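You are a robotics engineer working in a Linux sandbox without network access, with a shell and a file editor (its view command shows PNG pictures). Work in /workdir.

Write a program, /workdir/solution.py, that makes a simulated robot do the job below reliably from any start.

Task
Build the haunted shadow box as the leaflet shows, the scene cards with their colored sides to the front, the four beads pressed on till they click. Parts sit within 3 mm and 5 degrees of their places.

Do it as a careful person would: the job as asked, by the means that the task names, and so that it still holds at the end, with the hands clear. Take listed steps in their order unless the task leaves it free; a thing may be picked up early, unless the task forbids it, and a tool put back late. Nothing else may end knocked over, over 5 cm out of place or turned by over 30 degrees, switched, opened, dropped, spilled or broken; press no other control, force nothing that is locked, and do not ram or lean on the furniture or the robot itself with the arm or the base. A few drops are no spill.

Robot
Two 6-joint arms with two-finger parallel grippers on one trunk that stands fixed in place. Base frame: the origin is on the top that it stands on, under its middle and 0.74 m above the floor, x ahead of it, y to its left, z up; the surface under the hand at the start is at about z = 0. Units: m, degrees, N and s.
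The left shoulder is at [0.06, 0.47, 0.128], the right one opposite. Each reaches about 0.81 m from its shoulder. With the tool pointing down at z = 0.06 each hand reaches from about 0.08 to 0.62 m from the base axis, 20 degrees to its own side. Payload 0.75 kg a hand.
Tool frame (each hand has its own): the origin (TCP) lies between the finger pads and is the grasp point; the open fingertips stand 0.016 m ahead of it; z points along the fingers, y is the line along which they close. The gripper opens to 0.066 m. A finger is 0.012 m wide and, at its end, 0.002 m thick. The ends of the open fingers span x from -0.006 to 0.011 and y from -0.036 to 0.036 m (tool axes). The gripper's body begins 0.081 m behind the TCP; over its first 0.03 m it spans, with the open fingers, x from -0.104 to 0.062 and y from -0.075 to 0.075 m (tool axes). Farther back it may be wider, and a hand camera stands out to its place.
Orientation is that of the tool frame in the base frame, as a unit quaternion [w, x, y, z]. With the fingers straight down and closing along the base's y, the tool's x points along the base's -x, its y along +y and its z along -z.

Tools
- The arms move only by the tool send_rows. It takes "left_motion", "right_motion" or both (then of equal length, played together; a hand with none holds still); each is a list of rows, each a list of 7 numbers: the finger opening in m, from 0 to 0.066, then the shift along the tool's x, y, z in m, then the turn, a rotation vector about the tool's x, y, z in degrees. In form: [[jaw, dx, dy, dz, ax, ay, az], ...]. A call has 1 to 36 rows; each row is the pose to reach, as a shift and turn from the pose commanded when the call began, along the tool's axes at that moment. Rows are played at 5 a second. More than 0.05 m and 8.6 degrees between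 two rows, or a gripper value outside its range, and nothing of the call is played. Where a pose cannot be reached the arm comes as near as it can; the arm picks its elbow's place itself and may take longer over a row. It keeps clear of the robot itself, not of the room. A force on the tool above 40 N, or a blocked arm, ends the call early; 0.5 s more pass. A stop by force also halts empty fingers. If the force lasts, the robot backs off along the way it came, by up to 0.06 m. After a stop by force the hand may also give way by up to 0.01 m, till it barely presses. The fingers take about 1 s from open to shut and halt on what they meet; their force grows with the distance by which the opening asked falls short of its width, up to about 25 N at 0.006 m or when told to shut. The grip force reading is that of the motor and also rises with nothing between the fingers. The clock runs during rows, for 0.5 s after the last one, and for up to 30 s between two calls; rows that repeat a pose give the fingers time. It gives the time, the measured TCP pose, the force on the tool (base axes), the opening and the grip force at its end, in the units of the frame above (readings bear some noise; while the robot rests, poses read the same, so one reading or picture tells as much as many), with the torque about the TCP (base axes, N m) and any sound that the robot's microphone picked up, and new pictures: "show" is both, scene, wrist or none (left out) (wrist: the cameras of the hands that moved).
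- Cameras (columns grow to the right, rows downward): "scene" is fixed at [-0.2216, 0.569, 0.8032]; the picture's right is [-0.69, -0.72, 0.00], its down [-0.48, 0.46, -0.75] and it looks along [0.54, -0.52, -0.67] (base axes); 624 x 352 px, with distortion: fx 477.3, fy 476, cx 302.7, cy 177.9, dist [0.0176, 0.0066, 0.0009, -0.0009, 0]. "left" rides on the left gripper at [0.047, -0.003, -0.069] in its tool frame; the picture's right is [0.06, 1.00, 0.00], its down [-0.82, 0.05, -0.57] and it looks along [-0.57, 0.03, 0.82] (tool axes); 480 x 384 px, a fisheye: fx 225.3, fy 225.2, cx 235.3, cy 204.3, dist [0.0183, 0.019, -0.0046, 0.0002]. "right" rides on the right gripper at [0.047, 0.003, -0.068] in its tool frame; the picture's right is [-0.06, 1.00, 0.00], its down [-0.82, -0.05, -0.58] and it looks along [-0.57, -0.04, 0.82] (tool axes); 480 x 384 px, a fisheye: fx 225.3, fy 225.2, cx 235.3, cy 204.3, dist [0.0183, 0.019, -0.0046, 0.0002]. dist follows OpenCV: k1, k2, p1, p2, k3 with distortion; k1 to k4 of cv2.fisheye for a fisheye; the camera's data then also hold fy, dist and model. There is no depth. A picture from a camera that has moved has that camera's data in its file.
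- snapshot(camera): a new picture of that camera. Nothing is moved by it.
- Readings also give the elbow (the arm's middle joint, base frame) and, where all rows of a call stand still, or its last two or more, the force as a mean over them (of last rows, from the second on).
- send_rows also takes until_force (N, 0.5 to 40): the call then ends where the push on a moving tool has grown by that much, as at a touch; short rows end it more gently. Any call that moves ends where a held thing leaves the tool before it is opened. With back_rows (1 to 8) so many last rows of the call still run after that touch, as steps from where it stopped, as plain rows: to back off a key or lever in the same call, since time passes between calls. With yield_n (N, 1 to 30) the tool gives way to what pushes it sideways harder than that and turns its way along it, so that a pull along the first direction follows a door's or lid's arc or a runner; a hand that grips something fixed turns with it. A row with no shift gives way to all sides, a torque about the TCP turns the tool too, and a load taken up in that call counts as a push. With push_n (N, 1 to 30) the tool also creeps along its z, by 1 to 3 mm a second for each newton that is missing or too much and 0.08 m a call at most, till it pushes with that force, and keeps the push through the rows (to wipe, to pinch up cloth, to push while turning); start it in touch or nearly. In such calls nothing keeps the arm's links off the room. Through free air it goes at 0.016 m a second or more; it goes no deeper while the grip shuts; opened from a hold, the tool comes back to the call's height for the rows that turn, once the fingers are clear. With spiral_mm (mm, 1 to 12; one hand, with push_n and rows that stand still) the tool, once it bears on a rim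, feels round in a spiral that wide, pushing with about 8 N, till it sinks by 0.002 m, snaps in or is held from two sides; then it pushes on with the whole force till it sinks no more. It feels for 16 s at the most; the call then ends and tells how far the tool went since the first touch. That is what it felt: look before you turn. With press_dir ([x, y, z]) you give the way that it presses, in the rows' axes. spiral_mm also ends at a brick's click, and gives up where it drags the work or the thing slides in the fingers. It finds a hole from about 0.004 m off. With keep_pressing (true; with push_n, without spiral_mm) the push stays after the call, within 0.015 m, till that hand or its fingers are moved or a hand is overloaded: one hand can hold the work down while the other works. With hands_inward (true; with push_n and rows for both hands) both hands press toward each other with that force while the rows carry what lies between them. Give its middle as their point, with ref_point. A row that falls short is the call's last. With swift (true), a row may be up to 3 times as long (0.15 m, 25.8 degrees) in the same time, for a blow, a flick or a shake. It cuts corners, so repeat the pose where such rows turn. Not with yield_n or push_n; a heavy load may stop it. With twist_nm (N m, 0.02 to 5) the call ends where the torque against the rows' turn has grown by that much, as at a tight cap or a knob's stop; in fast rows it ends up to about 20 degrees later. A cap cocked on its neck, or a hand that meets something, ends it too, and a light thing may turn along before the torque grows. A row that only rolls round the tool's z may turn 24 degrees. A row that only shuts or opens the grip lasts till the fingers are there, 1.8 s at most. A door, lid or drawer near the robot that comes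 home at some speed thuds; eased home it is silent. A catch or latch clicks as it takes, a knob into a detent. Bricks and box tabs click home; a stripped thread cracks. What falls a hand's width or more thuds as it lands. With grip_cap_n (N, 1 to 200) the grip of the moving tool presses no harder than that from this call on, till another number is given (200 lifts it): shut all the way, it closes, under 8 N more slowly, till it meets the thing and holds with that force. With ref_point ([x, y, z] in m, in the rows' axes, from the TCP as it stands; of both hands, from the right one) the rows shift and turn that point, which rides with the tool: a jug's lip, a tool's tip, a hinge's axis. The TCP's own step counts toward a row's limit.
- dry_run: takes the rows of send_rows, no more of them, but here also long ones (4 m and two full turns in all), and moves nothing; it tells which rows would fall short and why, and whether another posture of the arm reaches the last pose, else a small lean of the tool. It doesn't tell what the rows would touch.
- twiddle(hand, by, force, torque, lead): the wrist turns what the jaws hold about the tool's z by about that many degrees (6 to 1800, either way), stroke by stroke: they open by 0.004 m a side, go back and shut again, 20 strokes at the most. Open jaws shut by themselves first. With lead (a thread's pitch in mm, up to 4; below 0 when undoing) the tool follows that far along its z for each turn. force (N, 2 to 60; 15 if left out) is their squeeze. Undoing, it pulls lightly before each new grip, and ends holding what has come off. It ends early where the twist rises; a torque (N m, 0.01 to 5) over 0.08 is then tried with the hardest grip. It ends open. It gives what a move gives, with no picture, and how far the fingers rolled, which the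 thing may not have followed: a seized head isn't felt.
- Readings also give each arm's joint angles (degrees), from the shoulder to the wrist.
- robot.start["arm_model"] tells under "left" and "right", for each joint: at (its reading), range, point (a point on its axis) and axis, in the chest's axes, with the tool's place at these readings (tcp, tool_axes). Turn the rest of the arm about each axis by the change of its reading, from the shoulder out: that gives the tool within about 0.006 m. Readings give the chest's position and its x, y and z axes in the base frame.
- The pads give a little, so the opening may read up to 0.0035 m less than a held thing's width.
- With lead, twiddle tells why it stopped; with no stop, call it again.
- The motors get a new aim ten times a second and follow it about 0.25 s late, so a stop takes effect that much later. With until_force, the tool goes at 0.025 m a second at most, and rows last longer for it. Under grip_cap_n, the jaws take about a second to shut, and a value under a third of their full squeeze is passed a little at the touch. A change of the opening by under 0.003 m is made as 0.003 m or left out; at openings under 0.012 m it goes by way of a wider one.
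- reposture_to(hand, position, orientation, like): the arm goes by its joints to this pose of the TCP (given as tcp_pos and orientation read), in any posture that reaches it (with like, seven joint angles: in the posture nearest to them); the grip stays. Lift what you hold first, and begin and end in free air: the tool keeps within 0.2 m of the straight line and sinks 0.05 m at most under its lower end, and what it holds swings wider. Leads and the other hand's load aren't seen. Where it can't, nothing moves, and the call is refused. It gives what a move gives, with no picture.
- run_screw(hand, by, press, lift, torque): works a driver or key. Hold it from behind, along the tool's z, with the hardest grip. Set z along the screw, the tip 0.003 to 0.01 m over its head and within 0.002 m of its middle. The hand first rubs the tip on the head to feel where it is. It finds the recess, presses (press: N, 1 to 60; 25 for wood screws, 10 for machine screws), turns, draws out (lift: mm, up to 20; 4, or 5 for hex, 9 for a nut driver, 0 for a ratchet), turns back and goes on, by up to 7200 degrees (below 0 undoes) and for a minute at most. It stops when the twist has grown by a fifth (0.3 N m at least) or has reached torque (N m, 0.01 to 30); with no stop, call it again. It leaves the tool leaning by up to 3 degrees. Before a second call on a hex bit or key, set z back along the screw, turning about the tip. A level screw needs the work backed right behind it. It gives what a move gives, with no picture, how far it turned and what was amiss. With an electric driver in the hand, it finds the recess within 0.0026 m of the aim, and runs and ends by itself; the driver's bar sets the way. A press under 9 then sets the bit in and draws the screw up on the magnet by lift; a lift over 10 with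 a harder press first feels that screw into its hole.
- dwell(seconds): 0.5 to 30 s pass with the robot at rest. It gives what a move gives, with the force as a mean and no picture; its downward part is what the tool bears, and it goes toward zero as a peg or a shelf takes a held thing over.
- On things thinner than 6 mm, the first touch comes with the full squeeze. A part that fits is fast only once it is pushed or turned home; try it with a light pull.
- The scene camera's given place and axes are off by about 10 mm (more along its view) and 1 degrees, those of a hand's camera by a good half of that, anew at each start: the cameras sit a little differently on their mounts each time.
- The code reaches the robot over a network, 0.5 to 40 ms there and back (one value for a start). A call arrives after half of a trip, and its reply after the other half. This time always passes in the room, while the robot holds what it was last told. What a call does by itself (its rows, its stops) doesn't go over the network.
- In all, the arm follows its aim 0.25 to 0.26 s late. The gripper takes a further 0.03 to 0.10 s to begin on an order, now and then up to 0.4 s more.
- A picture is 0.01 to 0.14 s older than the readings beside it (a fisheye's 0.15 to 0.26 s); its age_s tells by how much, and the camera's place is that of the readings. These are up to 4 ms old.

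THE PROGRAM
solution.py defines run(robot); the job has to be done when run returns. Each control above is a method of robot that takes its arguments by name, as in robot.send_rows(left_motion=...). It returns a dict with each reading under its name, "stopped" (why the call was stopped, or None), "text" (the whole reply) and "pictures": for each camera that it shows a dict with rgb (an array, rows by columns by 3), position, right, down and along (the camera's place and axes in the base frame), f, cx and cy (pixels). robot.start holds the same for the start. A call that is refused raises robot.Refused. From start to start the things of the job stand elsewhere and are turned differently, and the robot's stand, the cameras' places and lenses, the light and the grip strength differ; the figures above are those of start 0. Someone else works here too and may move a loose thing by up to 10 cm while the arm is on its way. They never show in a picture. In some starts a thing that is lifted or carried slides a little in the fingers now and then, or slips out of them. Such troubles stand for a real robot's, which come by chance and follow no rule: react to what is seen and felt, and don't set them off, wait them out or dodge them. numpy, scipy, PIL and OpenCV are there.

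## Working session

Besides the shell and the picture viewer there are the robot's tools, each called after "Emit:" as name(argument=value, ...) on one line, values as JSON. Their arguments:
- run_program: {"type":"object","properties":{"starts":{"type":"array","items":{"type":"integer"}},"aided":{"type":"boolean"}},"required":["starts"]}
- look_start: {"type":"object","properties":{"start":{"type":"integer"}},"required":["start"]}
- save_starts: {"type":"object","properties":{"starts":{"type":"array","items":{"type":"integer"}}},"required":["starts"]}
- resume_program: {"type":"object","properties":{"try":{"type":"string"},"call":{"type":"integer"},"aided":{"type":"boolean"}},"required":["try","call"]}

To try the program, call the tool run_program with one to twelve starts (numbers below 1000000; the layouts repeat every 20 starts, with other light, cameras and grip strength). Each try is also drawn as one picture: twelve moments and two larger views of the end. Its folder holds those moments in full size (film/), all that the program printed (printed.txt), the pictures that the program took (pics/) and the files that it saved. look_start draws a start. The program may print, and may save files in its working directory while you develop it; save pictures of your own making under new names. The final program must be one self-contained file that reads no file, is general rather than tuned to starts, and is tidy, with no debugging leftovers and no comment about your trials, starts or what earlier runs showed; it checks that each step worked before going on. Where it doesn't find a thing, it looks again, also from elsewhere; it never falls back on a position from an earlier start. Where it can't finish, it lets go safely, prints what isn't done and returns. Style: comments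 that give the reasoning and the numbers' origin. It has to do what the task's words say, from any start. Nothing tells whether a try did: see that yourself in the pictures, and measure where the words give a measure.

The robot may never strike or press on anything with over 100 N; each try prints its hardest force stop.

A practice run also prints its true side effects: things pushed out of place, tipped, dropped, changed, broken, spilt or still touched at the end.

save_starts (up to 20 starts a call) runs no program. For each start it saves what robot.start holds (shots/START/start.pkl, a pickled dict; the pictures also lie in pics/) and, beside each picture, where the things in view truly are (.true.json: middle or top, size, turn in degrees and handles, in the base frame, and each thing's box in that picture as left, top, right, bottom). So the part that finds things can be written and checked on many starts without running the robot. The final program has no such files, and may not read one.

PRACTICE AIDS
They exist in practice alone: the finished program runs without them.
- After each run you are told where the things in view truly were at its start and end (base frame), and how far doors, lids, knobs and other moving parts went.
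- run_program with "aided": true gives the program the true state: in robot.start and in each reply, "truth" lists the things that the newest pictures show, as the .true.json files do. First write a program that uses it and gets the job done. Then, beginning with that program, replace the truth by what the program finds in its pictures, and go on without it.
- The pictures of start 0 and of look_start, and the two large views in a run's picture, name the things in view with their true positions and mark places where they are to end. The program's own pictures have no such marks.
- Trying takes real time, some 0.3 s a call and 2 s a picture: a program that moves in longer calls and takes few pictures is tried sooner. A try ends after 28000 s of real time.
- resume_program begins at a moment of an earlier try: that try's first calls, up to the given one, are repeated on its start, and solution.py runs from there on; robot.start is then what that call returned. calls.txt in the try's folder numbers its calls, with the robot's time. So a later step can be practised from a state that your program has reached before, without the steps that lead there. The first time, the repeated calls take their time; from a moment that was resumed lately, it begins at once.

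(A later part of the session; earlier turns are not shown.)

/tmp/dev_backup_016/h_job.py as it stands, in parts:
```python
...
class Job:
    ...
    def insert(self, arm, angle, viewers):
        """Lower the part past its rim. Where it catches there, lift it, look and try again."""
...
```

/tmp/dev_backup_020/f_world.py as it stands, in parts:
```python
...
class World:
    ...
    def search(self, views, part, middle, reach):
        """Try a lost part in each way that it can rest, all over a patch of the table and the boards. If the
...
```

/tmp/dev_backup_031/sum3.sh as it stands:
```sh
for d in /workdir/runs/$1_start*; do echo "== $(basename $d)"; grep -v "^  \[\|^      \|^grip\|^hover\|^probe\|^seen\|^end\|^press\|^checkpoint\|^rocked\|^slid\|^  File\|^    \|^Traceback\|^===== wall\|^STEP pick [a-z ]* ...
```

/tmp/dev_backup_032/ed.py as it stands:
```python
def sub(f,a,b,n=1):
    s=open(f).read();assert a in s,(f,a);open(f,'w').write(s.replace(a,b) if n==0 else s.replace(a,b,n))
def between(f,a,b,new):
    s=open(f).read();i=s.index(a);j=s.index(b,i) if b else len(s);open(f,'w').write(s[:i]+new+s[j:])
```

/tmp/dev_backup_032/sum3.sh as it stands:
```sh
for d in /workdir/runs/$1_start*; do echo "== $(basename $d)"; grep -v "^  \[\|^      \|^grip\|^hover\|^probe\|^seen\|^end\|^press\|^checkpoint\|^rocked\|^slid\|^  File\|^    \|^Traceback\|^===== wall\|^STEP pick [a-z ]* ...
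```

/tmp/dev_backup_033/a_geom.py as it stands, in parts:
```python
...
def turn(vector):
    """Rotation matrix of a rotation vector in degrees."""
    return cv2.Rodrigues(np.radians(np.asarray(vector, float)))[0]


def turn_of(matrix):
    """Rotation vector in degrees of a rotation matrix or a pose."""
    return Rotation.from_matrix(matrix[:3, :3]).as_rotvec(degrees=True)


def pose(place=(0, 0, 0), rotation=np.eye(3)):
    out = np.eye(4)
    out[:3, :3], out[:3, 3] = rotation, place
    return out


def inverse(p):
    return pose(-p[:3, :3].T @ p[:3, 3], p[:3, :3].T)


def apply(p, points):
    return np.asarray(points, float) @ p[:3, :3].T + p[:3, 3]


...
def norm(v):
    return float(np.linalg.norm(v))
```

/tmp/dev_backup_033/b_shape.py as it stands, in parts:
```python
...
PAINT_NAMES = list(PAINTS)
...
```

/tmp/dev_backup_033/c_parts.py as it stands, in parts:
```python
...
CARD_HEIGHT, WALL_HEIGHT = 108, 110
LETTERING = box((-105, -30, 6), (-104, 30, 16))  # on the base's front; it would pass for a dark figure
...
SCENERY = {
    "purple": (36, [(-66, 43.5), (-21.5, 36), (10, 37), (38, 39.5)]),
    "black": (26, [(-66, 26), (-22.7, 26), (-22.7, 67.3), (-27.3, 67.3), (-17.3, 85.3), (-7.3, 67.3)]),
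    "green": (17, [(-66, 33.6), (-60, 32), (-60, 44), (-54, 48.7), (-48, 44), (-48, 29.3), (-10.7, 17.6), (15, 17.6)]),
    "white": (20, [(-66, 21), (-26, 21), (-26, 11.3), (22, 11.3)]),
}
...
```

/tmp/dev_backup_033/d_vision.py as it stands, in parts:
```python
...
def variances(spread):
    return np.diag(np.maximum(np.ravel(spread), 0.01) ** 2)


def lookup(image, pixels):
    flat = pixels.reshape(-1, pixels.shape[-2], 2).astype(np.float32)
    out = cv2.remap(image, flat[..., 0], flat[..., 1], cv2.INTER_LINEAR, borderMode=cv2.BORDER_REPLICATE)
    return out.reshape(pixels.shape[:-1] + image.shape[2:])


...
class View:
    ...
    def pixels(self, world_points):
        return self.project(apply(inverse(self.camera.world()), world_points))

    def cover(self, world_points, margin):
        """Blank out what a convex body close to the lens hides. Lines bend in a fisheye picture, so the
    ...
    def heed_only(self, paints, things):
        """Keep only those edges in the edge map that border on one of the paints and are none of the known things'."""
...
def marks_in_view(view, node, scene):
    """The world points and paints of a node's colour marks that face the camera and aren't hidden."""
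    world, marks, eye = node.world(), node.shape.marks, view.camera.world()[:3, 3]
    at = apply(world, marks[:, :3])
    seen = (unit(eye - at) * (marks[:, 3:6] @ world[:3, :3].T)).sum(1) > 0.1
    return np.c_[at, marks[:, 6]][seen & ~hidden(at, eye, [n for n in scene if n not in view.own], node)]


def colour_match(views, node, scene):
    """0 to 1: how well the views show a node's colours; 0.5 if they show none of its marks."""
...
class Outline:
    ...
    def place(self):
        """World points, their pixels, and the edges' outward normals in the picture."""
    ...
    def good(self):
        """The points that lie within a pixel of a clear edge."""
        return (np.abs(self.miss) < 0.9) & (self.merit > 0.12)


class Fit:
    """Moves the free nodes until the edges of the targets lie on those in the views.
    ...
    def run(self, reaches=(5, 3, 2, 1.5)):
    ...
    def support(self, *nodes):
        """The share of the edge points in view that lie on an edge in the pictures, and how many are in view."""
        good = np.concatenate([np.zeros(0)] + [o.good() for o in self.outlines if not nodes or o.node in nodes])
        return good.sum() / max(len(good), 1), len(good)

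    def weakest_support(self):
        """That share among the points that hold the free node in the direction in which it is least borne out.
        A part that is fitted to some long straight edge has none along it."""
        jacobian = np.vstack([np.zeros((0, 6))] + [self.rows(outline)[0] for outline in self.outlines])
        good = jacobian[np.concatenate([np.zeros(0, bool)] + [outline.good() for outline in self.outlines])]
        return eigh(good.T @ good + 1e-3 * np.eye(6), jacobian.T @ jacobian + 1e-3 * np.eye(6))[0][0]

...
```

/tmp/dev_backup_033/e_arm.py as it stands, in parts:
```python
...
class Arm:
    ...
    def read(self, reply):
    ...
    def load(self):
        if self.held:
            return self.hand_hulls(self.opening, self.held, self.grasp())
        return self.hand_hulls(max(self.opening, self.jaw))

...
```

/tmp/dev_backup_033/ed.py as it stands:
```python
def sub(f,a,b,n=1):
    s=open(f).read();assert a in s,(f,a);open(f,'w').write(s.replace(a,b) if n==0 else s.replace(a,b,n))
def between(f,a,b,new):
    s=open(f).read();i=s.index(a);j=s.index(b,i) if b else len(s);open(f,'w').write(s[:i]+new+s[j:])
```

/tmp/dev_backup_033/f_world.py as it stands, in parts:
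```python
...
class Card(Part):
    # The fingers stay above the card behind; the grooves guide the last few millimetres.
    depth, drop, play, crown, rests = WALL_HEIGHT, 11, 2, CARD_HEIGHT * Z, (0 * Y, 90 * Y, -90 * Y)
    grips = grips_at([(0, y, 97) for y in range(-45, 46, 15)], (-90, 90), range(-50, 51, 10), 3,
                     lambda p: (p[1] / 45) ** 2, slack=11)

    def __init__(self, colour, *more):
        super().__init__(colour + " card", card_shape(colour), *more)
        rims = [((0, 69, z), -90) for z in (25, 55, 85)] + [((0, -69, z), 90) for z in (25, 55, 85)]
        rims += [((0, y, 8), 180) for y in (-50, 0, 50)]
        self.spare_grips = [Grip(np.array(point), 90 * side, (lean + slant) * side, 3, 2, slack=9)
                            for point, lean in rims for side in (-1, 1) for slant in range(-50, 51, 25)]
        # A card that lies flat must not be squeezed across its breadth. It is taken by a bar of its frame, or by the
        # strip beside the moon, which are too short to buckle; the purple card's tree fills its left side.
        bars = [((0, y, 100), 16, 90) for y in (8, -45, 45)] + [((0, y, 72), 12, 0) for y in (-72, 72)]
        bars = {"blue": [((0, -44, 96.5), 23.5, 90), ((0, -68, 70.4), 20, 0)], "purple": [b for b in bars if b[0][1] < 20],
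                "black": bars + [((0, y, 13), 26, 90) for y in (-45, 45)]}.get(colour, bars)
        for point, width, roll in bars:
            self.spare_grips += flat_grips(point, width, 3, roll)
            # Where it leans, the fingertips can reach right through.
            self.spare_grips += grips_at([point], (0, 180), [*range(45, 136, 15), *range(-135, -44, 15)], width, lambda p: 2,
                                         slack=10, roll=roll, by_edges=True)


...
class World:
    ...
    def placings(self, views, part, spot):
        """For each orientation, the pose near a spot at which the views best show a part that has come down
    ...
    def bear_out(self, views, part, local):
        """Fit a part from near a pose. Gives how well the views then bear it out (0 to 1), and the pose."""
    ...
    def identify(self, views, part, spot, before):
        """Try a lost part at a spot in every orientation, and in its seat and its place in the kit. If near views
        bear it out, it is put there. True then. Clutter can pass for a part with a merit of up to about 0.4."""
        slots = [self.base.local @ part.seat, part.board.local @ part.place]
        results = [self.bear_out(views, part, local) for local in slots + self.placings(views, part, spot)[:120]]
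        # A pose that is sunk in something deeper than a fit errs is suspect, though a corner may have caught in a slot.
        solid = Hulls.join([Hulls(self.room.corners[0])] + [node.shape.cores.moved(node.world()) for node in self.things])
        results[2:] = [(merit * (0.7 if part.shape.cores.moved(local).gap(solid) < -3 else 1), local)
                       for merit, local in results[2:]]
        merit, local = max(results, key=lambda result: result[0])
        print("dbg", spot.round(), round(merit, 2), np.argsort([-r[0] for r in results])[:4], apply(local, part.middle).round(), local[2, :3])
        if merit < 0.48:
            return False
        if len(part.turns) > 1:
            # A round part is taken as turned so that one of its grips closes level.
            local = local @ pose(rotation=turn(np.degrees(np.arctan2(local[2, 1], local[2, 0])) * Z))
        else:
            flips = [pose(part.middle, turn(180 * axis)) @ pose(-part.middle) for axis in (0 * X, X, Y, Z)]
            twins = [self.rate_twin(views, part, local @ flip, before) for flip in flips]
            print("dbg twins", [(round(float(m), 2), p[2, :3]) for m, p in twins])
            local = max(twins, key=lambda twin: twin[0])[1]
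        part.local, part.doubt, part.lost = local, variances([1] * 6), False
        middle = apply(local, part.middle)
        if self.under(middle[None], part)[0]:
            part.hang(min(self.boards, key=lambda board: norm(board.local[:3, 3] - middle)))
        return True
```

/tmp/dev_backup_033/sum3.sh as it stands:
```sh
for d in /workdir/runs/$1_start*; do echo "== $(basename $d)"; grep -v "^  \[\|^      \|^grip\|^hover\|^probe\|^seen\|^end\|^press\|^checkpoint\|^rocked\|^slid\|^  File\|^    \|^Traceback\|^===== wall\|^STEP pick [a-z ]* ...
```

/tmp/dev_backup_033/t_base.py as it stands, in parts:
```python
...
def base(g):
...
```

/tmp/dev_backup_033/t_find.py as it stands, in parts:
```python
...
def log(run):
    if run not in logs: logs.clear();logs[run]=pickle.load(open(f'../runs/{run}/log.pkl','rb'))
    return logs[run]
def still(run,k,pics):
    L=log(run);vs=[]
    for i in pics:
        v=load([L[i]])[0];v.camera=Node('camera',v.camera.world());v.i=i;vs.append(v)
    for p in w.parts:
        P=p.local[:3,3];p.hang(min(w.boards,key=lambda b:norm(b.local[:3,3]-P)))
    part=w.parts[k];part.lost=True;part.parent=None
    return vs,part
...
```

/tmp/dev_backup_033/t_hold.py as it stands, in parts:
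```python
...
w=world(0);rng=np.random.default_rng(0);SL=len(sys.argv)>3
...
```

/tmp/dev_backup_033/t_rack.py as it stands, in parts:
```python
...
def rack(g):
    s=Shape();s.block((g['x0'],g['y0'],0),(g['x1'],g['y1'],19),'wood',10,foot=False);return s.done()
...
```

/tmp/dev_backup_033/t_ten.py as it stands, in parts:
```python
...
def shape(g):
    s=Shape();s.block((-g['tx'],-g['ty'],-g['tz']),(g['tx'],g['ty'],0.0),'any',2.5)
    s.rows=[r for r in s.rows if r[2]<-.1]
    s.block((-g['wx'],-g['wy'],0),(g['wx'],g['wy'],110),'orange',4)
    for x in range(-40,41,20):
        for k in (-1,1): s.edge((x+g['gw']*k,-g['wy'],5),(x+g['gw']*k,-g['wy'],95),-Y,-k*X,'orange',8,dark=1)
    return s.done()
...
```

Emit:
run_program(starts=[41,42,45,47])

```text
start 41: the program ran to its end; ended at 668 s after 309 calls; force stops 0; side effects: none; picture: runs/034_start41/film.png
truly, at the start (base frame, m): shadow box base middle [0.34, -0.027, 0.073], turned -97.0 degrees; grooved wall middle [0.24, 0.332, 0.067], turned -82.0 degrees; grooved wall middle [0.363, 0.349, 0.067], turned -82.0 degrees; white scene card middle [0.368, 0.214, 0.059], turned -82.0 degrees; green scene card middle [0.229, 0.194, 0.059], turned -82.0 degrees; black scene card middle [0.412, 0.22, 0.059], turned -82.0 degrees; purple scene card middle [0.321, 0.207, 0.059], turned -82.0 degrees; blue scene card middle [0.275, 0.2, 0.059], turned -82.0 degrees; battery candle middle [0.364, -0.426, 0.041], turned -82.0 degrees; battery candle middle [0.431, -0.416, 0.041], turned -82.0 degrees; shadow box roof middle [0.37, -0.287, 0.032], turned -82.0 degrees; ghost figure middle [0.282, -0.362, 0.032], turned -82.0 degrees; pumpkin figure middle [0.264, -0.237, 0.03], turned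 -82.0 degrees; cat figure middle [0.273, -0.299, 0.034], turned -82.0 degrees; bat figure middle [0.291, -0.429, 0.027], turned -82.0 degrees; cap bead middle [0.215, -0.253, 0.028], turned 98.0 degrees
truly, at the end (base frame, m): shadow box base middle [0.29, -0.054, 0.073], turned -97.0 degrees; grooved wall middle [0.28, -0.134, 0.07], turned 83.0 degrees; grooved wall middle [0.3, 0.025, 0.07], turned -97.0 degrees; white scene card middle [0.368, 0.214, 0.059], turned -82.0 degrees; green scene card middle [0.186, 0.149, 0.017], turned -88.0 degrees; black scene card middle [0.29, -0.054, 0.076], turned -97.0 degrees; purple scene card middle [0.31, -0.057, 0.076], turned -97.0 degrees; blue scene card middle [0.33, -0.059, 0.076], turned -97.0 degrees; battery candle middle [0.364, -0.426, 0.041], turned -82.0 degrees; battery candle middle [0.431, -0.416, 0.041], turned -82.0 degrees; shadow box roof middle [0.37, -0.287, 0.032], turned -82.0 degrees; ghost figure middle [0.282, -0.362, 0.032], turned -82.0 degrees; pumpkin figure middle [0.264, -0.237, 0.03], turned -82.0 degrees; cat figure middle [0.273, -0.299, 0.034], turned -82.0 degrees; bat figure middle [0.291, -0.429, 0.027], turned -82.0 degrees; cap bead middle [0.215, -0.253, 0.028], turned 98.0 degrees

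start 42: the program ran to its end; ended at 645 s after 219 calls; force stops 0; side effects: none; picture: runs/034_start42/film.png
truly, at the start (base frame, m): shadow box base middle [0.289, -0.036, 0.073], turned -91.0 degrees; grooved wall middle [0.261, 0.345, 0.067], turned -90.0 degrees; grooved wall middle [0.385, 0.345, 0.067], turned -90.0 degrees; white scene card middle [0.371, 0.21, 0.059], turned -90.0 degrees; green scene card middle [0.231, 0.21, 0.059], turned -90.0 degrees; black scene card middle [0.415, 0.21, 0.059], turned -90.0 degrees; purple scene card middle [0.323, 0.21, 0.059], turned -90.0 degrees; blue scene card middle [0.277, 0.21, 0.059], turned -90.0 degrees; battery candle middle [0.335, -0.422, 0.041], turned -91.0 degrees; battery candle middle [0.403, -0.424, 0.041], turned -91.0 degrees; shadow box roof middle [0.364, -0.287, 0.032], turned -91.0 degrees; ghost figure middle [0.265, -0.346, 0.032], turned -91.0 degrees; pumpkin figure middle [0.268, -0.22, 0.03], turned -91.0 degrees; cat figure middle [0.266, -0.283, 0.034], turned -91.0 degrees; bat figure middle [0.263, -0.413, 0.027], turned -91.0 degrees; cap bead middle [0.217, -0.227, 0.028], turned 89.0 degrees
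truly, at the end (base frame, m): shadow box base middle [0.289, -0.036, 0.073], turned -91.0 degrees; grooved wall middle [0.287, -0.116, 0.07], turned 89.0 degrees; grooved wall middle [0.29, 0.044, 0.07], turned -91.0 degrees; white scene card middle [0.371, 0.21, 0.059], turned -90.0 degrees; green scene card middle [0.228, 0.21, 0.059], turned -90.0 degrees; black scene card middle [0.415, 0.21, 0.059], turned -90.0 degrees; purple scene card middle [0.323, 0.21, 0.059], turned -90.0 degrees; blue scene card middle [0.261, 0.182, 0.063], turned -90.0 degrees; battery candle middle [0.335, -0.422, 0.041], turned -91.0 degrees; battery candle middle [0.403, -0.424, 0.041], turned -91.0 degrees; shadow box roof middle [0.364, -0.287, 0.032], turned -91.0 degrees; ghost figure middle [0.265, -0.346, 0.032], turned -91.0 degrees; pumpkin figure middle [0.268, -0.22, 0.03], turned -91.0 degrees; cat figure middle [0.266, -0.283, 0.034], turned -91.0 degrees; bat figure middle [0.263, -0.413, 0.027], turned -91.0 degrees; cap bead middle [0.217, -0.227, 0.028], turned 89.0 degrees

start 45: the program ran to its end; ended at 660 s after 295 calls; force stops 0; side effects: scene house is still touched; picture: runs/034_start45/film.png
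truly, at the start (base frame, m): shadow box base middle [0.293, -0.034, 0.073], turned -89.0 degrees; grooved wall middle [0.261, 0.33, 0.067], turned -90.0 degrees; grooved wall middle [0.385, 0.33, 0.067], turned -90.0 degrees; white scene card middle [0.371, 0.195, 0.059], turned -90.0 degrees; green scene card middle [0.231, 0.195, 0.059], turned -90.0 degrees; black scene card middle [0.415, 0.195, 0.059], turned -90.0 degrees; purple scene card middle [0.323, 0.195, 0.059], turned -90.0 degrees; blue scene card middle [0.277, 0.195, 0.059], turned -90.0 degrees; battery candle middle [0.319, -0.422, 0.041], turned -98.0 degrees; battery candle middle [0.387, -0.432, 0.041], turned -98.0 degrees; shadow box roof middle [0.365, -0.291, 0.032], turned -98.0 degrees; ghost figure middle [0.259, -0.338, 0.032], turned -98.0 degrees; pumpkin figure middle [0.278, -0.213, 0.03], turned -98.0 degrees; cat figure middle [0.268, -0.275, 0.034], turned -98.0 degrees; bat figure middle [0.249, -0.405, 0.027], turned -98.0 degrees; cap bead middle [0.226, -0.214, 0.028], turned 82.0 degrees
truly, at the end (base frame, m): shadow box base middle [0.293, -0.034, 0.073], turned -89.0 degrees; grooved wall middle [0.294, -0.114, 0.07], turned 91.0 degrees; grooved wall middle [0.292, 0.046, 0.07], turned -89.0 degrees; white scene card middle [0.371, 0.195, 0.059], turned -90.0 degrees; green scene card middle [0.183, -0.068, 0.022], turned 27.0 degrees; black scene card middle [0.293, -0.035, 0.211], turned -89.0 degrees; purple scene card middle [0.313, -0.034, 0.076], turned -89.0 degrees; blue scene card middle [0.333, -0.033, 0.076], turned -89.0 degrees; battery candle middle [0.319, -0.422, 0.041], turned -98.0 degrees; battery candle middle [0.387, -0.432, 0.041], turned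 -98.0 degrees; shadow box roof middle [0.365, -0.291, 0.032], turned -98.0 degrees; ghost figure middle [0.259, -0.338, 0.032], turned -98.0 degrees; pumpkin figure middle [0.278, -0.213, 0.03], turned -98.0 degrees; cat figure middle [0.268, -0.275, 0.034], turned -98.0 degrees; bat figure middle [0.249, -0.405, 0.027], turned -98.0 degrees; cap bead middle [0.226, -0.214, 0.028], turned 82.0 degrees

start 47: the program ran to its end; ended at 675 s after 277 calls; force stops 0; side effects: none; picture: runs/034_start47/film.png
truly, at the start (base frame, m): shadow box base middle [0.289, -0.033, 0.073], turned -87.0 degrees; grooved wall middle [0.276, 0.337, 0.067], turned -97.0 degrees; grooved wall middle [0.399, 0.323, 0.067], turned -97.0 degrees; white scene card middle [0.37, 0.19, 0.059], turned -97.0 degrees; green scene card middle [0.231, 0.206, 0.059], turned -97.0 degrees; black scene card middle [0.414, 0.185, 0.059], turned -97.0 degrees; purple scene card middle [0.322, 0.196, 0.059], turned -97.0 degrees; blue scene card middle [0.277, 0.201, 0.059], turned -97.0 degrees; battery candle middle [0.351, -0.407, 0.041], turned -87.0 degrees; battery candle middle [0.419, -0.403, 0.041], turned -87.0 degrees; shadow box roof middle [0.369, -0.27, 0.032], turned -87.0 degrees; ghost figure middle [0.274, -0.337, 0.032], turned -87.0 degrees; pumpkin figure middle [0.267, -0.211, 0.03], turned -87.0 degrees; cat figure middle [0.271, -0.274, 0.034], turned -87.0 degrees; bat figure middle [0.279, -0.404, 0.027], turned -87.0 degrees; cap bead middle [0.216, -0.223, 0.028], turned 93.0 degrees
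truly, at the end (base frame, m): shadow box base middle [0.289, -0.033, 0.073], turned -87.0 degrees; grooved wall middle [0.293, -0.112, 0.07], turned 93.0 degrees; grooved wall middle [0.285, 0.047, 0.07], turned -87.0 degrees; white scene card middle [0.37, 0.19, 0.059], turned -97.0 degrees; green scene card middle [0.231, 0.206, 0.059], turned -97.0 degrees; black scene card middle [0.414, 0.185, 0.059], turned -97.0 degrees; purple scene card middle [0.306, 0.164, 0.029], turned -118.0 degrees; blue scene card middle [0.329, -0.03, 0.076], turned -87.0 degrees; battery candle middle [0.351, -0.407, 0.041], turned -87.0 degrees; battery candle middle [0.419, -0.403, 0.041], turned -87.0 degrees; shadow box roof middle [0.369, -0.27, 0.032], turned -87.0 degrees; ghost figure middle [0.274, -0.337, 0.032], turned -87.0 degrees; pumpkin figure middle [0.267, -0.211, 0.03], turned -87.0 degrees; cat figure middle [0.271, -0.274, 0.034], turned -87.0 degrees; bat figure middle [0.279, -0.404, 0.027], turned -87.0 degrees; cap bead middle [0.216, -0.223, 0.028], turned 93.0 degrees
```

```bash
cd /workdir; python3 dev/build.py; sh dev/sum3.sh 034 | grep -v "^dbg twins\|^dbg \["
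```

```text
built 2419 lines; over 130: []
== 034_start41
===== blue card
DROP blue card row 7 of 29
blue card: the left arm dropped it (practice)
STEP find blue card [110] pic 37 
STEP pick blue card [123] pic 43 [] [289. 121. 49.]
===== purple card
DROP purple card row 4 of 16
purple card: the left arm dropped it (practice)
STEP find purple card [168] pic 54 
STEP pick purple card [181] pic 60 [] [351. 160. 65.]
STEP hand_over left [187] pic 61 
===== black card
DROP black card row 4 of 28
black card: the left arm dropped it (practice)
STEP find black card [240] pic 74 
STEP pick black card [253] pic 80 [] [479. 239. 15.]
STEP hand_over left [260] pic 81 
===== green card
DROP green card row 6 of 19
green card: the left arm dropped it (practice)
STEP find green card [305] pic 95 
RuntimeError: dev time cap
calls 309 pics 96 time 667.9 cpu 150.862599149
== 034_start42
===== blue card
DROP blue card row 4 of 21
blue card: the left arm dropped it (practice)
STEP find blue card [121] pic 37 
RuntimeError: dev time cap
calls 219 pics 83 time 644.8 cpu 317.869809044
== 034_start45
===== blue card
DROP blue card row 6 of 18
blue card: the left arm dropped it (practice)
STEP find blue card [113] pic 37 
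STEP pick blue card [126] pic 43 [] [283. 128. 75.]
===== purple card
DROP purple card row 7 of 18
purple card: the left arm dropped it (practice)
STEP find purple card [167] pic 54 
STEP pick purple card [187] pic 63 [] [270. 129. 45.]
STEP hand_over left [195] pic 64 
purple card: the fingers missed the purple card
STEP hand_over left [215] pic 68 
===== black card
DROP black card row 7 of 27
black card: the left arm dropped it (practice)
STEP find black card [258] pic 81 
STEP pick black card [271] pic 87 [] [452. 188. 18.]
STEP hand_over left [280] pic 88 
RuntimeError: dev time cap
calls 295 pics 92 time 660.0 cpu 181.534333148
== 034_start47
wall: the wall has slid in the fingers
===== blue card
DROP blue card row 6 of 18
blue card: the left arm dropped it (practice)
STEP find blue card [118] pic 39 
STEP pick blue card [133] pic 45 [] [292. 148. 73.]
blue card: the blue card has slid in the fingers
===== purple card
DROP purple card row 6 of 18
purple card: the left arm dropped it (practice)
STEP find purple card [178] pic 58 
STEP pick purple card [191] pic 64 [] [329. 158. 60.]
STEP drag purple card [191] pic 64 
dbg drag [-21.21 21.21 0. ] left [305.27 163.8 52.37] [ 0. 0. -1.]
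STEP find purple card [197] pic 64 
STEP pick purple card [209] pic 70 [] [328. 158. 60.]
STEP drag purple card [209] pic 70 
dbg drag [-21.21 21.21 0. ] left [305.1 163.8 52.35] [ 0. 0. -1.]
STEP find purple card [214] pic 70 
STEP pick purple card [226] pic 76 [] [312. 153. 32.]
STEP drag purple card [226] pic 76 
dbg drag [-7.07 7.07 0. ] left [281.27 171.49 42.25] [ 0. 0. -1.]
STEP find purple card [231] pic 76 
STEP pick purple card [243] pic 82 [] [309. 157. 32.]
STEP drag purple card [243] pic 82 
dbg drag [-2.59 9.66 0. ] left [273.73 170.99 42.28] [ 0. 0. -1.]
```

```bash
cd /workdir/dev; grep "^dbg" ../runs/034_start42/dbg.txt | cut -c1-140 | head; cat t_sh.py; OMP_NUM_THREADS=1 python3 t_sh.py "[('034_start42',[37,40,41,42]),('034_start45',[43,57,63,81]),('034_start47',[61,62,63,79])]" 4
```

```text
dbg [291. 175.  19.] 0.27 [ 8  2 95 54] [252. 189.  68.] [ 0.66  0.04 -0.75]
dbg [250. 112.   8.] 0.2 [ 27   2  71 115] [252. 194.  83.] [ 0.47  0.07 -0.88]
dbg [466. 120.   8.] 0.28 [58  5 10 88] [493.  77.  83.] [0.21 0.96 0.18]
dbg [370. 128.  27.] 0.18 [60 40 86 90] [449.  55.  58.] [ 0.39  0.13 -0.91]
dbg [466.  16.   8.] 0.28 [ 2 50 51 10] [501. -52.  61.] [ 0.33  0.16 -0.93]
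dbg [178.  88.   8.] 0.09 [18 33 84 70] [103.  16.  58.] [ 0.82  0.28 -0.5 ]
dbg [274. 256.  27.] 0.15 [49 42 26 47] [256. 191.  74.] [0.59 0.14 0.8 ]
dbg [466. -80.   8.] 0.37 [  1  48 103  11] [255. 218.  63.] [ 0.25 -0.05  0.97]
dbg [426. 208.  27.] 0.2 [62 63 40 99] [381. 216.  78.] [ 0.4   0.03 -0.92]
dbg [ 90. 360.   8.] 0.23 [ 86 100 110   7] [ 57. 407.  80.] [ 0.15 -0.98  0.11]
import sys,glob,cv2,numpy as np
# run, list of pic numbers -> sheet of fit pictures
items=eval(sys.argv[1]);cols=int(sys.argv[2]) if len(sys.argv)>2 else 3
ims=[]
for run,pics in items:
    import pickle
    log=pickle.load(open(f'/workdir/runs/{run}/log.pkl','rb'))
    for p in pics:
        im=np.ascontiguousarray(log[p]['rgb'][::-1,::-1,::-1]);cv2.putText(im,f'{run[-2:]} {p} {log[p]["hand"]}',(5,20),0,.6,(0,0,255),2);ims.append(im)
while len(ims)%cols: ims.append(0*ims[0])
cv2.imwrite('/workdir/v/a.png',np.vstack([np.hstack(ims[i:i+cols]) for i in range(0,len(ims),cols)]))
```

View /workdir/v/a.png

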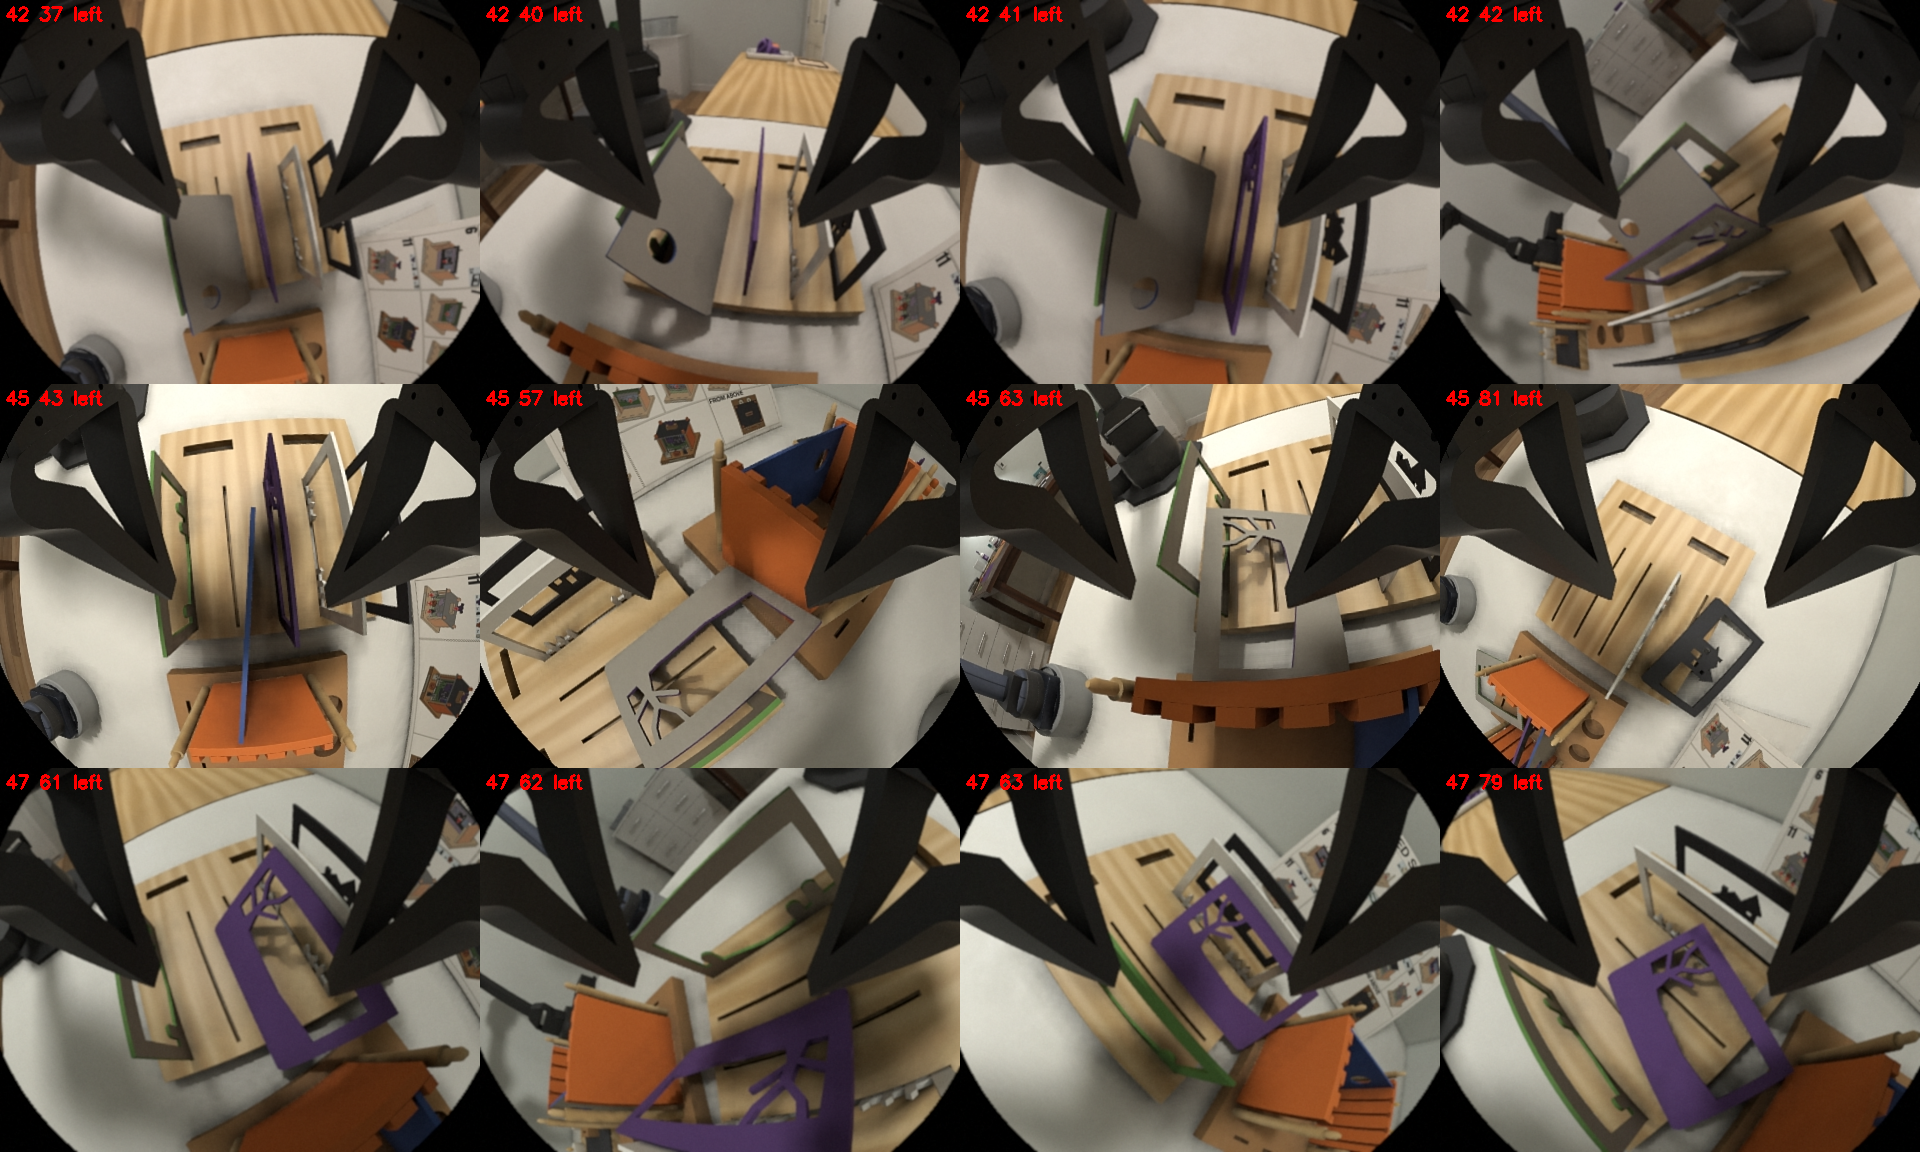

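```bash
cd /workdir/dev; cat t_twin.py | head -40; python3 - <<'E'
import pickle,numpy as np
L=pickle.load(open('../runs/034_start42/log.pkl','rb'))
print([k for k in L[41]]); 
E
```

```text
"""offline: card identification on logged near views"""
import sys,time,re,multiprocessing as mp
A=sys.argv[:];del sys.argv[1:]
from t_find import *
import devv
np.set_printoptions(precision=2)
def cases():
    for run in eval(A[1]):
        T=open(f'../runs/{run}/dbg.txt').read();seen=set()
        for m in re.finditer(r'dbg \[([^\]]*)\] [^\n]*\n(?:  [^\n]*\n)*dbg twins[^\n]*\nSTEP pick (\w+) card \[\d+\] pic (\d+) \[\] \[([^\]]*)\]',T):
            key=(m[2],*np.round(np.array(m[4].split(),float)/15))
            if key not in seen: seen.add(key);yield run,4+CARD_COLOURS.index(m[2]),int(m[3]),np.array(m[1].split(),float)
def job(c):
    run,k,pic,spot=c;vs,part=still(run,k,range(pic-3,pic));t=time.process_time()
    for v in vs: prep(v,part)
    import io,contextlib;o=io.StringIO()
    with contextlib.redirect_stdout(o): ok=w.identify(vs,part,spot,w.rack.local@part.place)
    ims=[]
    for v in vs:
        im=np.ascontiguousarray(v.raw[:,:,::-1]);im=cv2.resize(np.uint8((im/255.)**.7*255),None,fx=1.3,fy=1.3)
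        if ok:
            for p in Outline(v,part,w.things).place()[1]: cv2.circle(im,tuple(np.int32((p+.5)*1.3)),1,(0,255,0) if apply(inverse(part.world()),v.camera.world()[:3,3])[0]<0 else (0,0,255),-1)
        c0=np.clip(np.int32(v.pixels((apply(part.world(),part.middle) if ok else spot)[None])[0]*1.3),160,[464,339]);im=np.ascontiguousarray(im[c0[1]-160:c0[1]+160,c0[0]-160:c0[0]+160][::-1,::-1])
        cv2.putText(im,f'{run[-2:]} {part.name} {v.i}',(5,15),0,.5,(0,255,255),1);ims.append(im)
    return f'{run} {part.name} {pic} t={time.process_time()-t:.0f} '+o.getvalue().replace('array','').replace('  ',' '),np.hstack(ims)
def prep(v,part):
    v.cover(apply(w.base.local,LETTERING),0);v.heed_only([part.shape.paint[0],*part.shape.rear],w.things)
if __name__=='__main__':
    C=list(cases());C=[C[i] for i in eval(A[2])] if len(A)>2 else C
    with mp.Pool(2) as p: R=p.map(job,C,1)
    for i,r in enumerate(R): print(i,r[0].strip())
    ims=[r[1] for r in R];ims+=[0*ims[0]]*(len(ims)%2)
    cv2.imwrite('/workdir/v/a.png',np.vstack([np.hstack(ims[i:i+2]) for i in range(0,len(ims),2)]))
['position', 'right', 'down', 'along', 'f', 'cx', 'cy', 'fy', 'dist', 'model', 'age_s', 'rgb', 'hand', 'truth', 'call', 'i', 'q', 'opening', 'cam', 'poses', 'mount']
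```

```bash
cd /workdir/dev; cat > t_c42.py <<'E'
import sys
A=sys.argv[:];del sys.argv[1:]
from t_find import *
np.set_printoptions(precision=2)
vs,part=still('034_start42',4,range(40,43))
for v in vs: v.cover(apply(w.base.local,LETTERING),0);v.heed_only([part.shape.paint[0],*part.shape.rear],w.things)
best=None
for tilt in (-30,-35,-40,-45):
    R=turn(tilt*Y);m,l=w.bear_out(vs,part,pose(np.array([261,182,63])-R@part.middle,R));print(tilt,round(m,2),apply(l,part.middle),l[2,:3])
    if best is None or m>best[0]: best=(m,l)
part.local=best[1];sc=w.things+[part];f=Fit(vs,[part],[part],variances([1]*6),sc).run();print(f.support(),f.weakest_support(),colour_match(vs,part,sc))
ims=[]
for v,o in zip(vs,f.outlines):
    m=marks_in_view(v,part,sc);px=v.pixels(m[:,:3])[None];ok=(lookup(v.open,px)[0]>.99)&(m[:,3]==PAINT_NAMES.index('grey'));rgb=lookup(v.rgb,px)[0][ok];l=np.log(rgb+.05);print(np.percentile(np.c_[l[:,0]-l[:,1],l[:,2]-l[:,1],rgb.mean(1)],[10,50,90],axis=0).T.tolist() if ok.any() else '')
    im=cv2.resize(np.ascontiguousarray(v.raw[:,:,::-1]),None,fx=1.4,fy=1.4)
    for p,g in zip(o.place()[1],o.good()): cv2.circle(im,tuple(np.int32((p+.5)*1.4)),2,(0,255,0) if g else (0,0,255),-1)
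    ims.append(im[::-1,::-1][90:,60:600])
cv2.imwrite('/workdir/v/a.png',np.hstack(ims))
P=w.placings(vs,part,np.array([291,175,19.]));d=[(norm(apply(p,part.middle)-apply(best[1],part.middle)),norm(turn_of(inverse(p)@best[1]))) for p in P];print([(i,round(a),round(b)) for i,(a,b) in enumerate(d) if b<22])
E
OMP_NUM_THREADS=1 python3 t_c42.py | cut -c1-250
```

```text
-30 0.75 [254.62 188.87  63.44] [ 0.61 -0.01  0.8 ]
-35 0.73 [254.59 188.85  63.49] [ 0.61 -0.01  0.8 ]
-40 0.75 [254.61 188.89  63.48] [ 0.61 -0.01  0.8 ]
-45 0.18 [258.39 187.94  62.67] [ 0.68 -0.05  0.73]
(np.float64(0.8853211009174312), 218) 0.7112130688089834 0.9001566661728753
[[0.026396417617797853, 0.03570955991744995, 0.04894237518310547], [-0.04838554859161377, -0.0461927205324173, -0.04055795967578888], [0.5431202590465546, 0.5892992615699768, 0.6290459513664246]]
[[0.03468520641326905, 0.06174671649932861, 0.07948393821716308], [-0.09873435497283936, -0.06025493144989014, -0.050711107254028324], [0.28015167713165284, 0.4079115390777588, 0.4956921458244324]]
[[0.024472594261169434, 0.028638988733291626, 0.041459351778030396], [-0.04781454801559448, -0.041678011417388916, -0.0357113778591156], [0.6045944690704346, 0.6373688578605652, 0.6611418724060059]]
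[(28, 10, 18), (92, 16, 19), (117, 10, 22), (245, 21, 18), (306, 20, 18), (379, 24, 22)]
```

View /workdir/v/a.png

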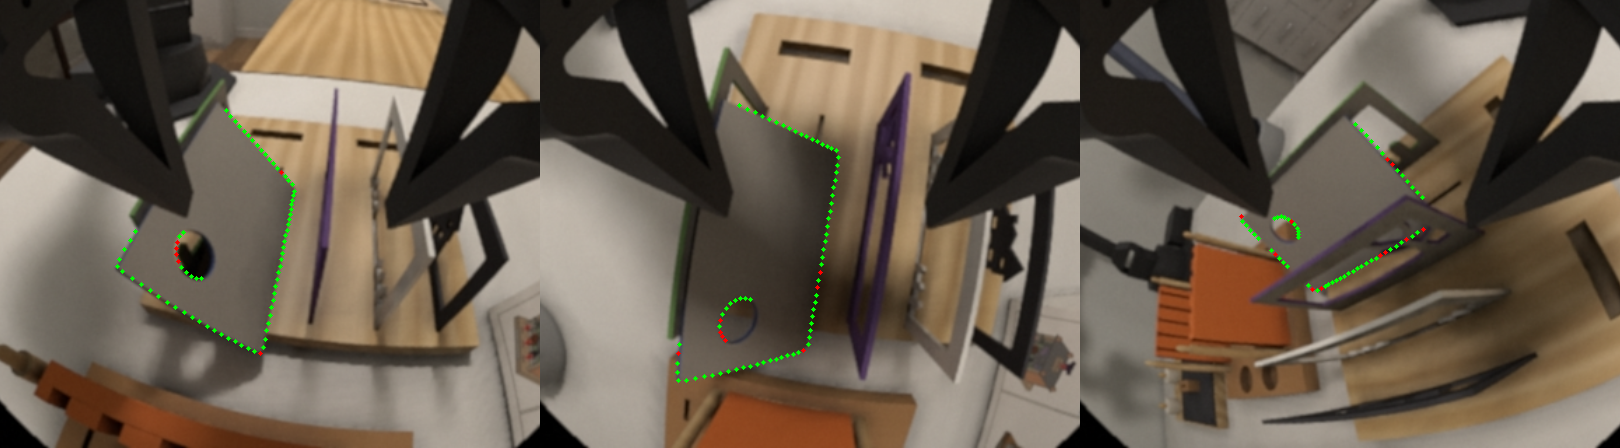

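```bash
cd /workdir/dev; cat > /tmp/e3.py <<'E'
import sys; sys.path.insert(0,'/workdir/dev')
from ed import *
sub('f_world.py','''    depth, drop, play, crown, rests = WALL_HEIGHT, 11, 2, CARD_HEIGHT * Z, (0 * Y, 90 * Y, -90 * Y)
''','''    depth, drop, play, crown = WALL_HEIGHT, 11, 2, CARD_HEIGHT * Z
    rests = [lean * Y for lean in (0, 90, -90, 15, -15, 30, -30, 45, -45, 60, -60, 75, -75)]
''')
between('f_world.py','''        bars = {"blue": [((0, -44''','''        for point, width, roll in bars:''','''        bars = {"blue": [((0, -44, 96.5), 23.5, 90), ((0, -68, 70.4), 20, 0)],
                "purple": [bar for bar in bars if bar[0][1] < 20]}.get(colour, bars)
        for y in {"blue": (), "black": (-45, 45)}.get(colour, (0,)):
            ground = np.interp(y if y < 20 else -y, *np.transpose(SCENERY[colour][1]))
            bars.append(((0, y, ground / 2), ground, 90))
''')
sub('f_world.py','''            ground = np.interp(y if y < 20 else -y, *np.transpose(SCENERY[colour][1]))
            bars.append(((0, y, ground / 2), ground, 90))
''','''            ground = min(z for _, z in SCENERY[colour][1])
            bars.append(((0, y, ground / 2), ground, 90))
''')
sub('f_world.py','''[:120]]
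''','''[:120]]
        # The best few get a second go from where the first has brought them, each also back to front and upside down.
        flips = [pose(part.middle, turn(180 * axis)) @ pose(-part.middle) for axis in (0 * X, X, Y, Z)]
        results += [self.bear_out(views, part, local @ flip)
                    for _, local in sorted(results, key=lambda result: -result[0])[:4] for flip in flips]
''')
sub('f_world.py','''            flips = [pose(part.middle, turn(180 * axis)) @ pose(-part.middle) for axis in (0 * X, X, Y, Z)]
            twins''','''            twins''')
E
python3 /tmp/e3.py; sed -n '/^class Card/,/^class Roof/p' f_world.py; cat t_find.py | head -30; grep -c "^dbg \[" ../runs/0[23]*/dbg.txt | grep -v ":0" | tr '\n' ' ' | sed 's|../runs/||g; s|/dbg.txt||g'
```

```text
class Card(Part):
    # The fingers stay above the card behind; the grooves guide the last few millimetres.
    depth, drop, play, crown = WALL_HEIGHT, 11, 2, CARD_HEIGHT * Z
    rests = [lean * Y for lean in (0, 90, -90, 15, -15, 30, -30, 45, -45, 60, -60, 75, -75)]
    grips = grips_at([(0, y, 97) for y in range(-45, 46, 15)], (-90, 90), range(-50, 51, 10), 3,
                     lambda p: (p[1] / 45) ** 2, slack=11)

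    def __init__(self, colour, *more):
        super().__init__(colour + " card", card_shape(colour), *more)
        rims = [((0, 69, z), -90) for z in (25, 55, 85)] + [((0, -69, z), 90) for z in (25, 55, 85)]
        rims += [((0, y, 8), 180) for y in (-50, 0, 50)]
        self.spare_grips = [Grip(np.array(point), 90 * side, (lean + slant) * side, 3, 2, slack=9)
                            for point, lean in rims for side in (-1, 1) for slant in range(-50, 51, 25)]
        # A card that lies flat must not be squeezed across its breadth. It is taken by a bar of its frame, or by the
        # strip beside the moon, which are too short to buckle; the purple card's tree fills its left side.
        bars = [((0, y, 100), 16, 90) for y in (8, -45, 45)] + [((0, y, 72), 12, 0) for y in (-72, 72)]
        bars = {"blue": [((0, -44, 96.5), 23.5, 90), ((0, -68, 70.4), 20, 0)],
                "purple": [bar for bar in bars if bar[0][1] < 20]}.get(colour, bars)
        for y in {"blue": (), "black": (-45, 45)}.get(colour, (0,)):
            ground = min(z for _, z in SCENERY[colour][1])
            bars.append(((0, y, ground / 2), ground, 90))
        for point, width, roll in bars:
            self.spare_grips += flat_grips(point, width, 3, roll)
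            # Where it leans, the fingertips can reach right through.
            self.spare_grips += grips_at([point], (0, 180), [*range(45, 136, 15), *range(-135, -44, 15)], width, lambda p: 2,
                                         slack=10, roll=roll, by_edges=True)


class Roof(Part):
"""offline search cases"""
import pickle,sys,time
from t_hold import *
CASES=[('022_start0',15,40,225,(298,-141,24)),('022_start1',15,31,108,(201,-3,2)),('022_start1',16,109,117,(239,-139,23)),
 ('022_start2',16,58,95,(180,-187,11)),('022_start3',15,35,112,(188,-129,15)),('022_start0',0,13,17,(386,-49,44)),
 ('022_start2',0,13,29,(342,-376,45)),('022_start0',14,25,29,(238,-233,30)),('022_start3',14,21,25,(274,-179,43))]
logs={}
def log(run):
    if run not in logs: logs.clear();logs[run]=pickle.load(open(f'../runs/{run}/log.pkl','rb'))
    return logs[run]
def still(run,k,pics):
    L=log(run);vs=[]
    for i in pics:
        v=load([L[i]])[0];v.camera=Node('camera',v.camera.world());v.i=i;vs.append(v)
    for p in w.parts:
        P=p.local[:3,3];p.hang(min(w.boards,key=lambda b:norm(b.local[:3,3]-P)))
    part=w.parts[k];part.lost=True;part.parent=None
    return vs,part
def seeing(run,k,a,b,P,near=260):
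    out=[]
    for i in range(a,b):
        (v,),part=still(run,k,[i]);P=np.array(P,float);c=v.pixels(P[None])[0];eye=v.camera.world()[:3,3];d=norm(eye-P)
        if d<near and 30<c[0]<450 and 30<c[1]<354 and v.open[int(c[1]),int(c[0])]==1 and not hidden(P[None]+5*Z,eye,w.things)[0]: out.append((round(d),i))
    return sorted(out)
def rectify(v,P,half=35,px=420):
    g=(np.indices((px,px))-px/2+.5)*2*half/px
    pts=np.dstack([0*g[0]+2*np.sign(apply(inverse(P),v.camera.world()[:3,3])[0]),g[1],-g[0]+13])
    return lookup(v.raw,v.pixels(apply(P,pts.reshape(-1,3))).reshape(px,px,2))
022_start0:38 022_start1:17 022_start2:12 022_start3:16 023_start10:9 023_start11:7 023_start4:3 023_start5:20 023_start6:8 023_start7:15 023_start8:5 023_start9:5 024_start51:1 024_start54:1 025_start15:1 026_start56:11 026_start57:2 026_start58:1 026_start60:1 026_start62:1 026_start63:1 026_start64:2 028_start56:1 029_start56:1 030_start41:113 030_start42:9 030_start43:41 030_start44:119 031_start41:2 031_start42:5 031_start45:2 031_start46:4 033_start83:1 033_start85:1 033_start87:1 033_start90:1 034_start41:3 034_start42:11 034_start45:4 034_start47:7 
```

```bash
cd /workdir/dev; cat > t_id.py <<'E'
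"""replay logged identify calls"""
import sys,time,re,glob,multiprocessing as mp,io,contextlib
A=sys.argv[:];del sys.argv[1:]
from t_find import *
np.set_printoptions(precision=2)
def cases():
    for run,n in eval(A[1]):
        T=open(f'../runs/{run}/dbg.txt').read();pics=[];c=0
        for l in T.splitlines():
            if m:=re.match(r'checkpoint (\d+)',l): k=int(m[1])
            if m:=re.search(r'fit pics \[(\d+)\]',l): pics.append(int(m[1]))
            if (m:=re.match(r'dbg \[([^\]]*)\] ([\d.]+) \[[^\]]*\] \[([^\]]*)\]',l)) and c<n: c+=1;yield run,k,pics[-3:],np.array(m[1].split(),float),float(m[2]),np.array(m[3].split(),float)
def job(c):
    run,k,pics,spot,old,at=c;vs,part=still(run,k,pics);t=time.process_time()
    if int(run[:3])<32: w.rack.local=w.rack.local@pose(4.5*Y);[setattr(p,'local',pose(-4.5*Y)@p.local) for p in w.parts if p.parent is w.rack]
    for v in vs: v.cover(apply(w.base.local,LETTERING),0);v.heed_only([part.shape.paint[0],*part.shape.rear],w.things)
    o=io.StringIO()
    with contextlib.redirect_stdout(o): ok=w.identify(vs,part,spot,part.board.local@part.place)
    m=re.match(r'dbg \[([^\]]*)\] ([\d.]+) \[[^\]]*\] \[([^\]]*)\]',o.getvalue())
    return run,part.name,pics,old,float(m[2]),at,np.array(m[3].split(),float),round(time.process_time()-t)
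if __name__=='__main__':
    with mp.Pool(2) as p: R=p.map(job,list(cases()),1)
    pickle.dump(R,open('/tmp/id.pkl','wb'))
    neg=np.array([r[3:5] for r in R if r[3]<.48]);pos=np.array([r[3:5] for r in R if r[3]>=.48]);print('neg',len(neg),np.percentile(neg,[50,75,90],axis=0).T,'pos',len(pos),np.percentile(pos,[0,10,50],axis=0).T,'cpu',np.mean([r[-1] for r in R]))
    for r in R:
        if r[3]<.48 and r[4]>.42 or r[3]>=.48 and (r[4]<.48 or norm(r[5]-r[6])>5): print(*r)
E
time OMP_NUM_THREADS=1 timeout 570 python3 t_id.py "[('034_start42',11),('034_start47',4),('034_start45',4),('026_start56',8),('026_start57',2),('026_start64',2),('033_start83',1),('033_start87',1),('023_start10',9),('023_start11',7),('023_start5',10),('023_start7',10)]"
```

```text
real	9m30.016s
user	0m0.656s
sys	0m0.129s
```

```bash
cd /workdir/dev; pkill -f t_id.py; time OMP_NUM_THREADS=1 OPENBLAS_NUM_THREADS=1 python3 t_id.py "[('034_start42',11),('034_start47',4),('034_start45',4),('026_start56',8),('026_start57',2),('026_start64',2),('033_start83',1),('033_start87',1),('023_start10',9),('023_start11',7),('023_start5',10),('023_start7',10)]" > /tmp/id.txt 2>&1; cat /tmp/id.txt
```

```text
Still running in the background as job /tmp/bash_jobs.1000/3da2c5cdcbb3 (pid 14607).
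```

```bash
cat /tmp/id.txt | cut -c1-200
```

```text
neg 14 [[0.26 0.28 0.42]
 [0.3  0.49 0.54]] pos 55 [[0.49 0.57 0.74]
 [0.44 0.54 0.74]] cpu 21.333333333333332
034_start42 blue card [40, 41, 42] 0.27 0.52 [252. 189.  68.] [255. 189.  63.] 25
034_start42 blue card [64, 65, 66] 0.15 0.54 [256. 191.  74.] [254. 188.  63.] 33
034_start45 purple card [57, 58, 59] 0.28 0.69 [270. 123.  42.] [270. 129.  46.] 33
026_start64 candle [24, 25, 26] 0.47 0.54 [ 482. -388.   41.] [ 482. -387.   41.] 6
023_start11 cat [202, 203, 204] 0.53 0.48 [ 213. -138.   13.] [ 220. -158.   10.] 16
023_start11 cat [211, 212, 213] 0.63 0.44 [266. -87.  29.] [266. -87.  29.] 14
023_start7 candle [16, 17, 18] 0.81 0.74 [ 326. -398.   23.] [ 326. -397.   42.] 6
```

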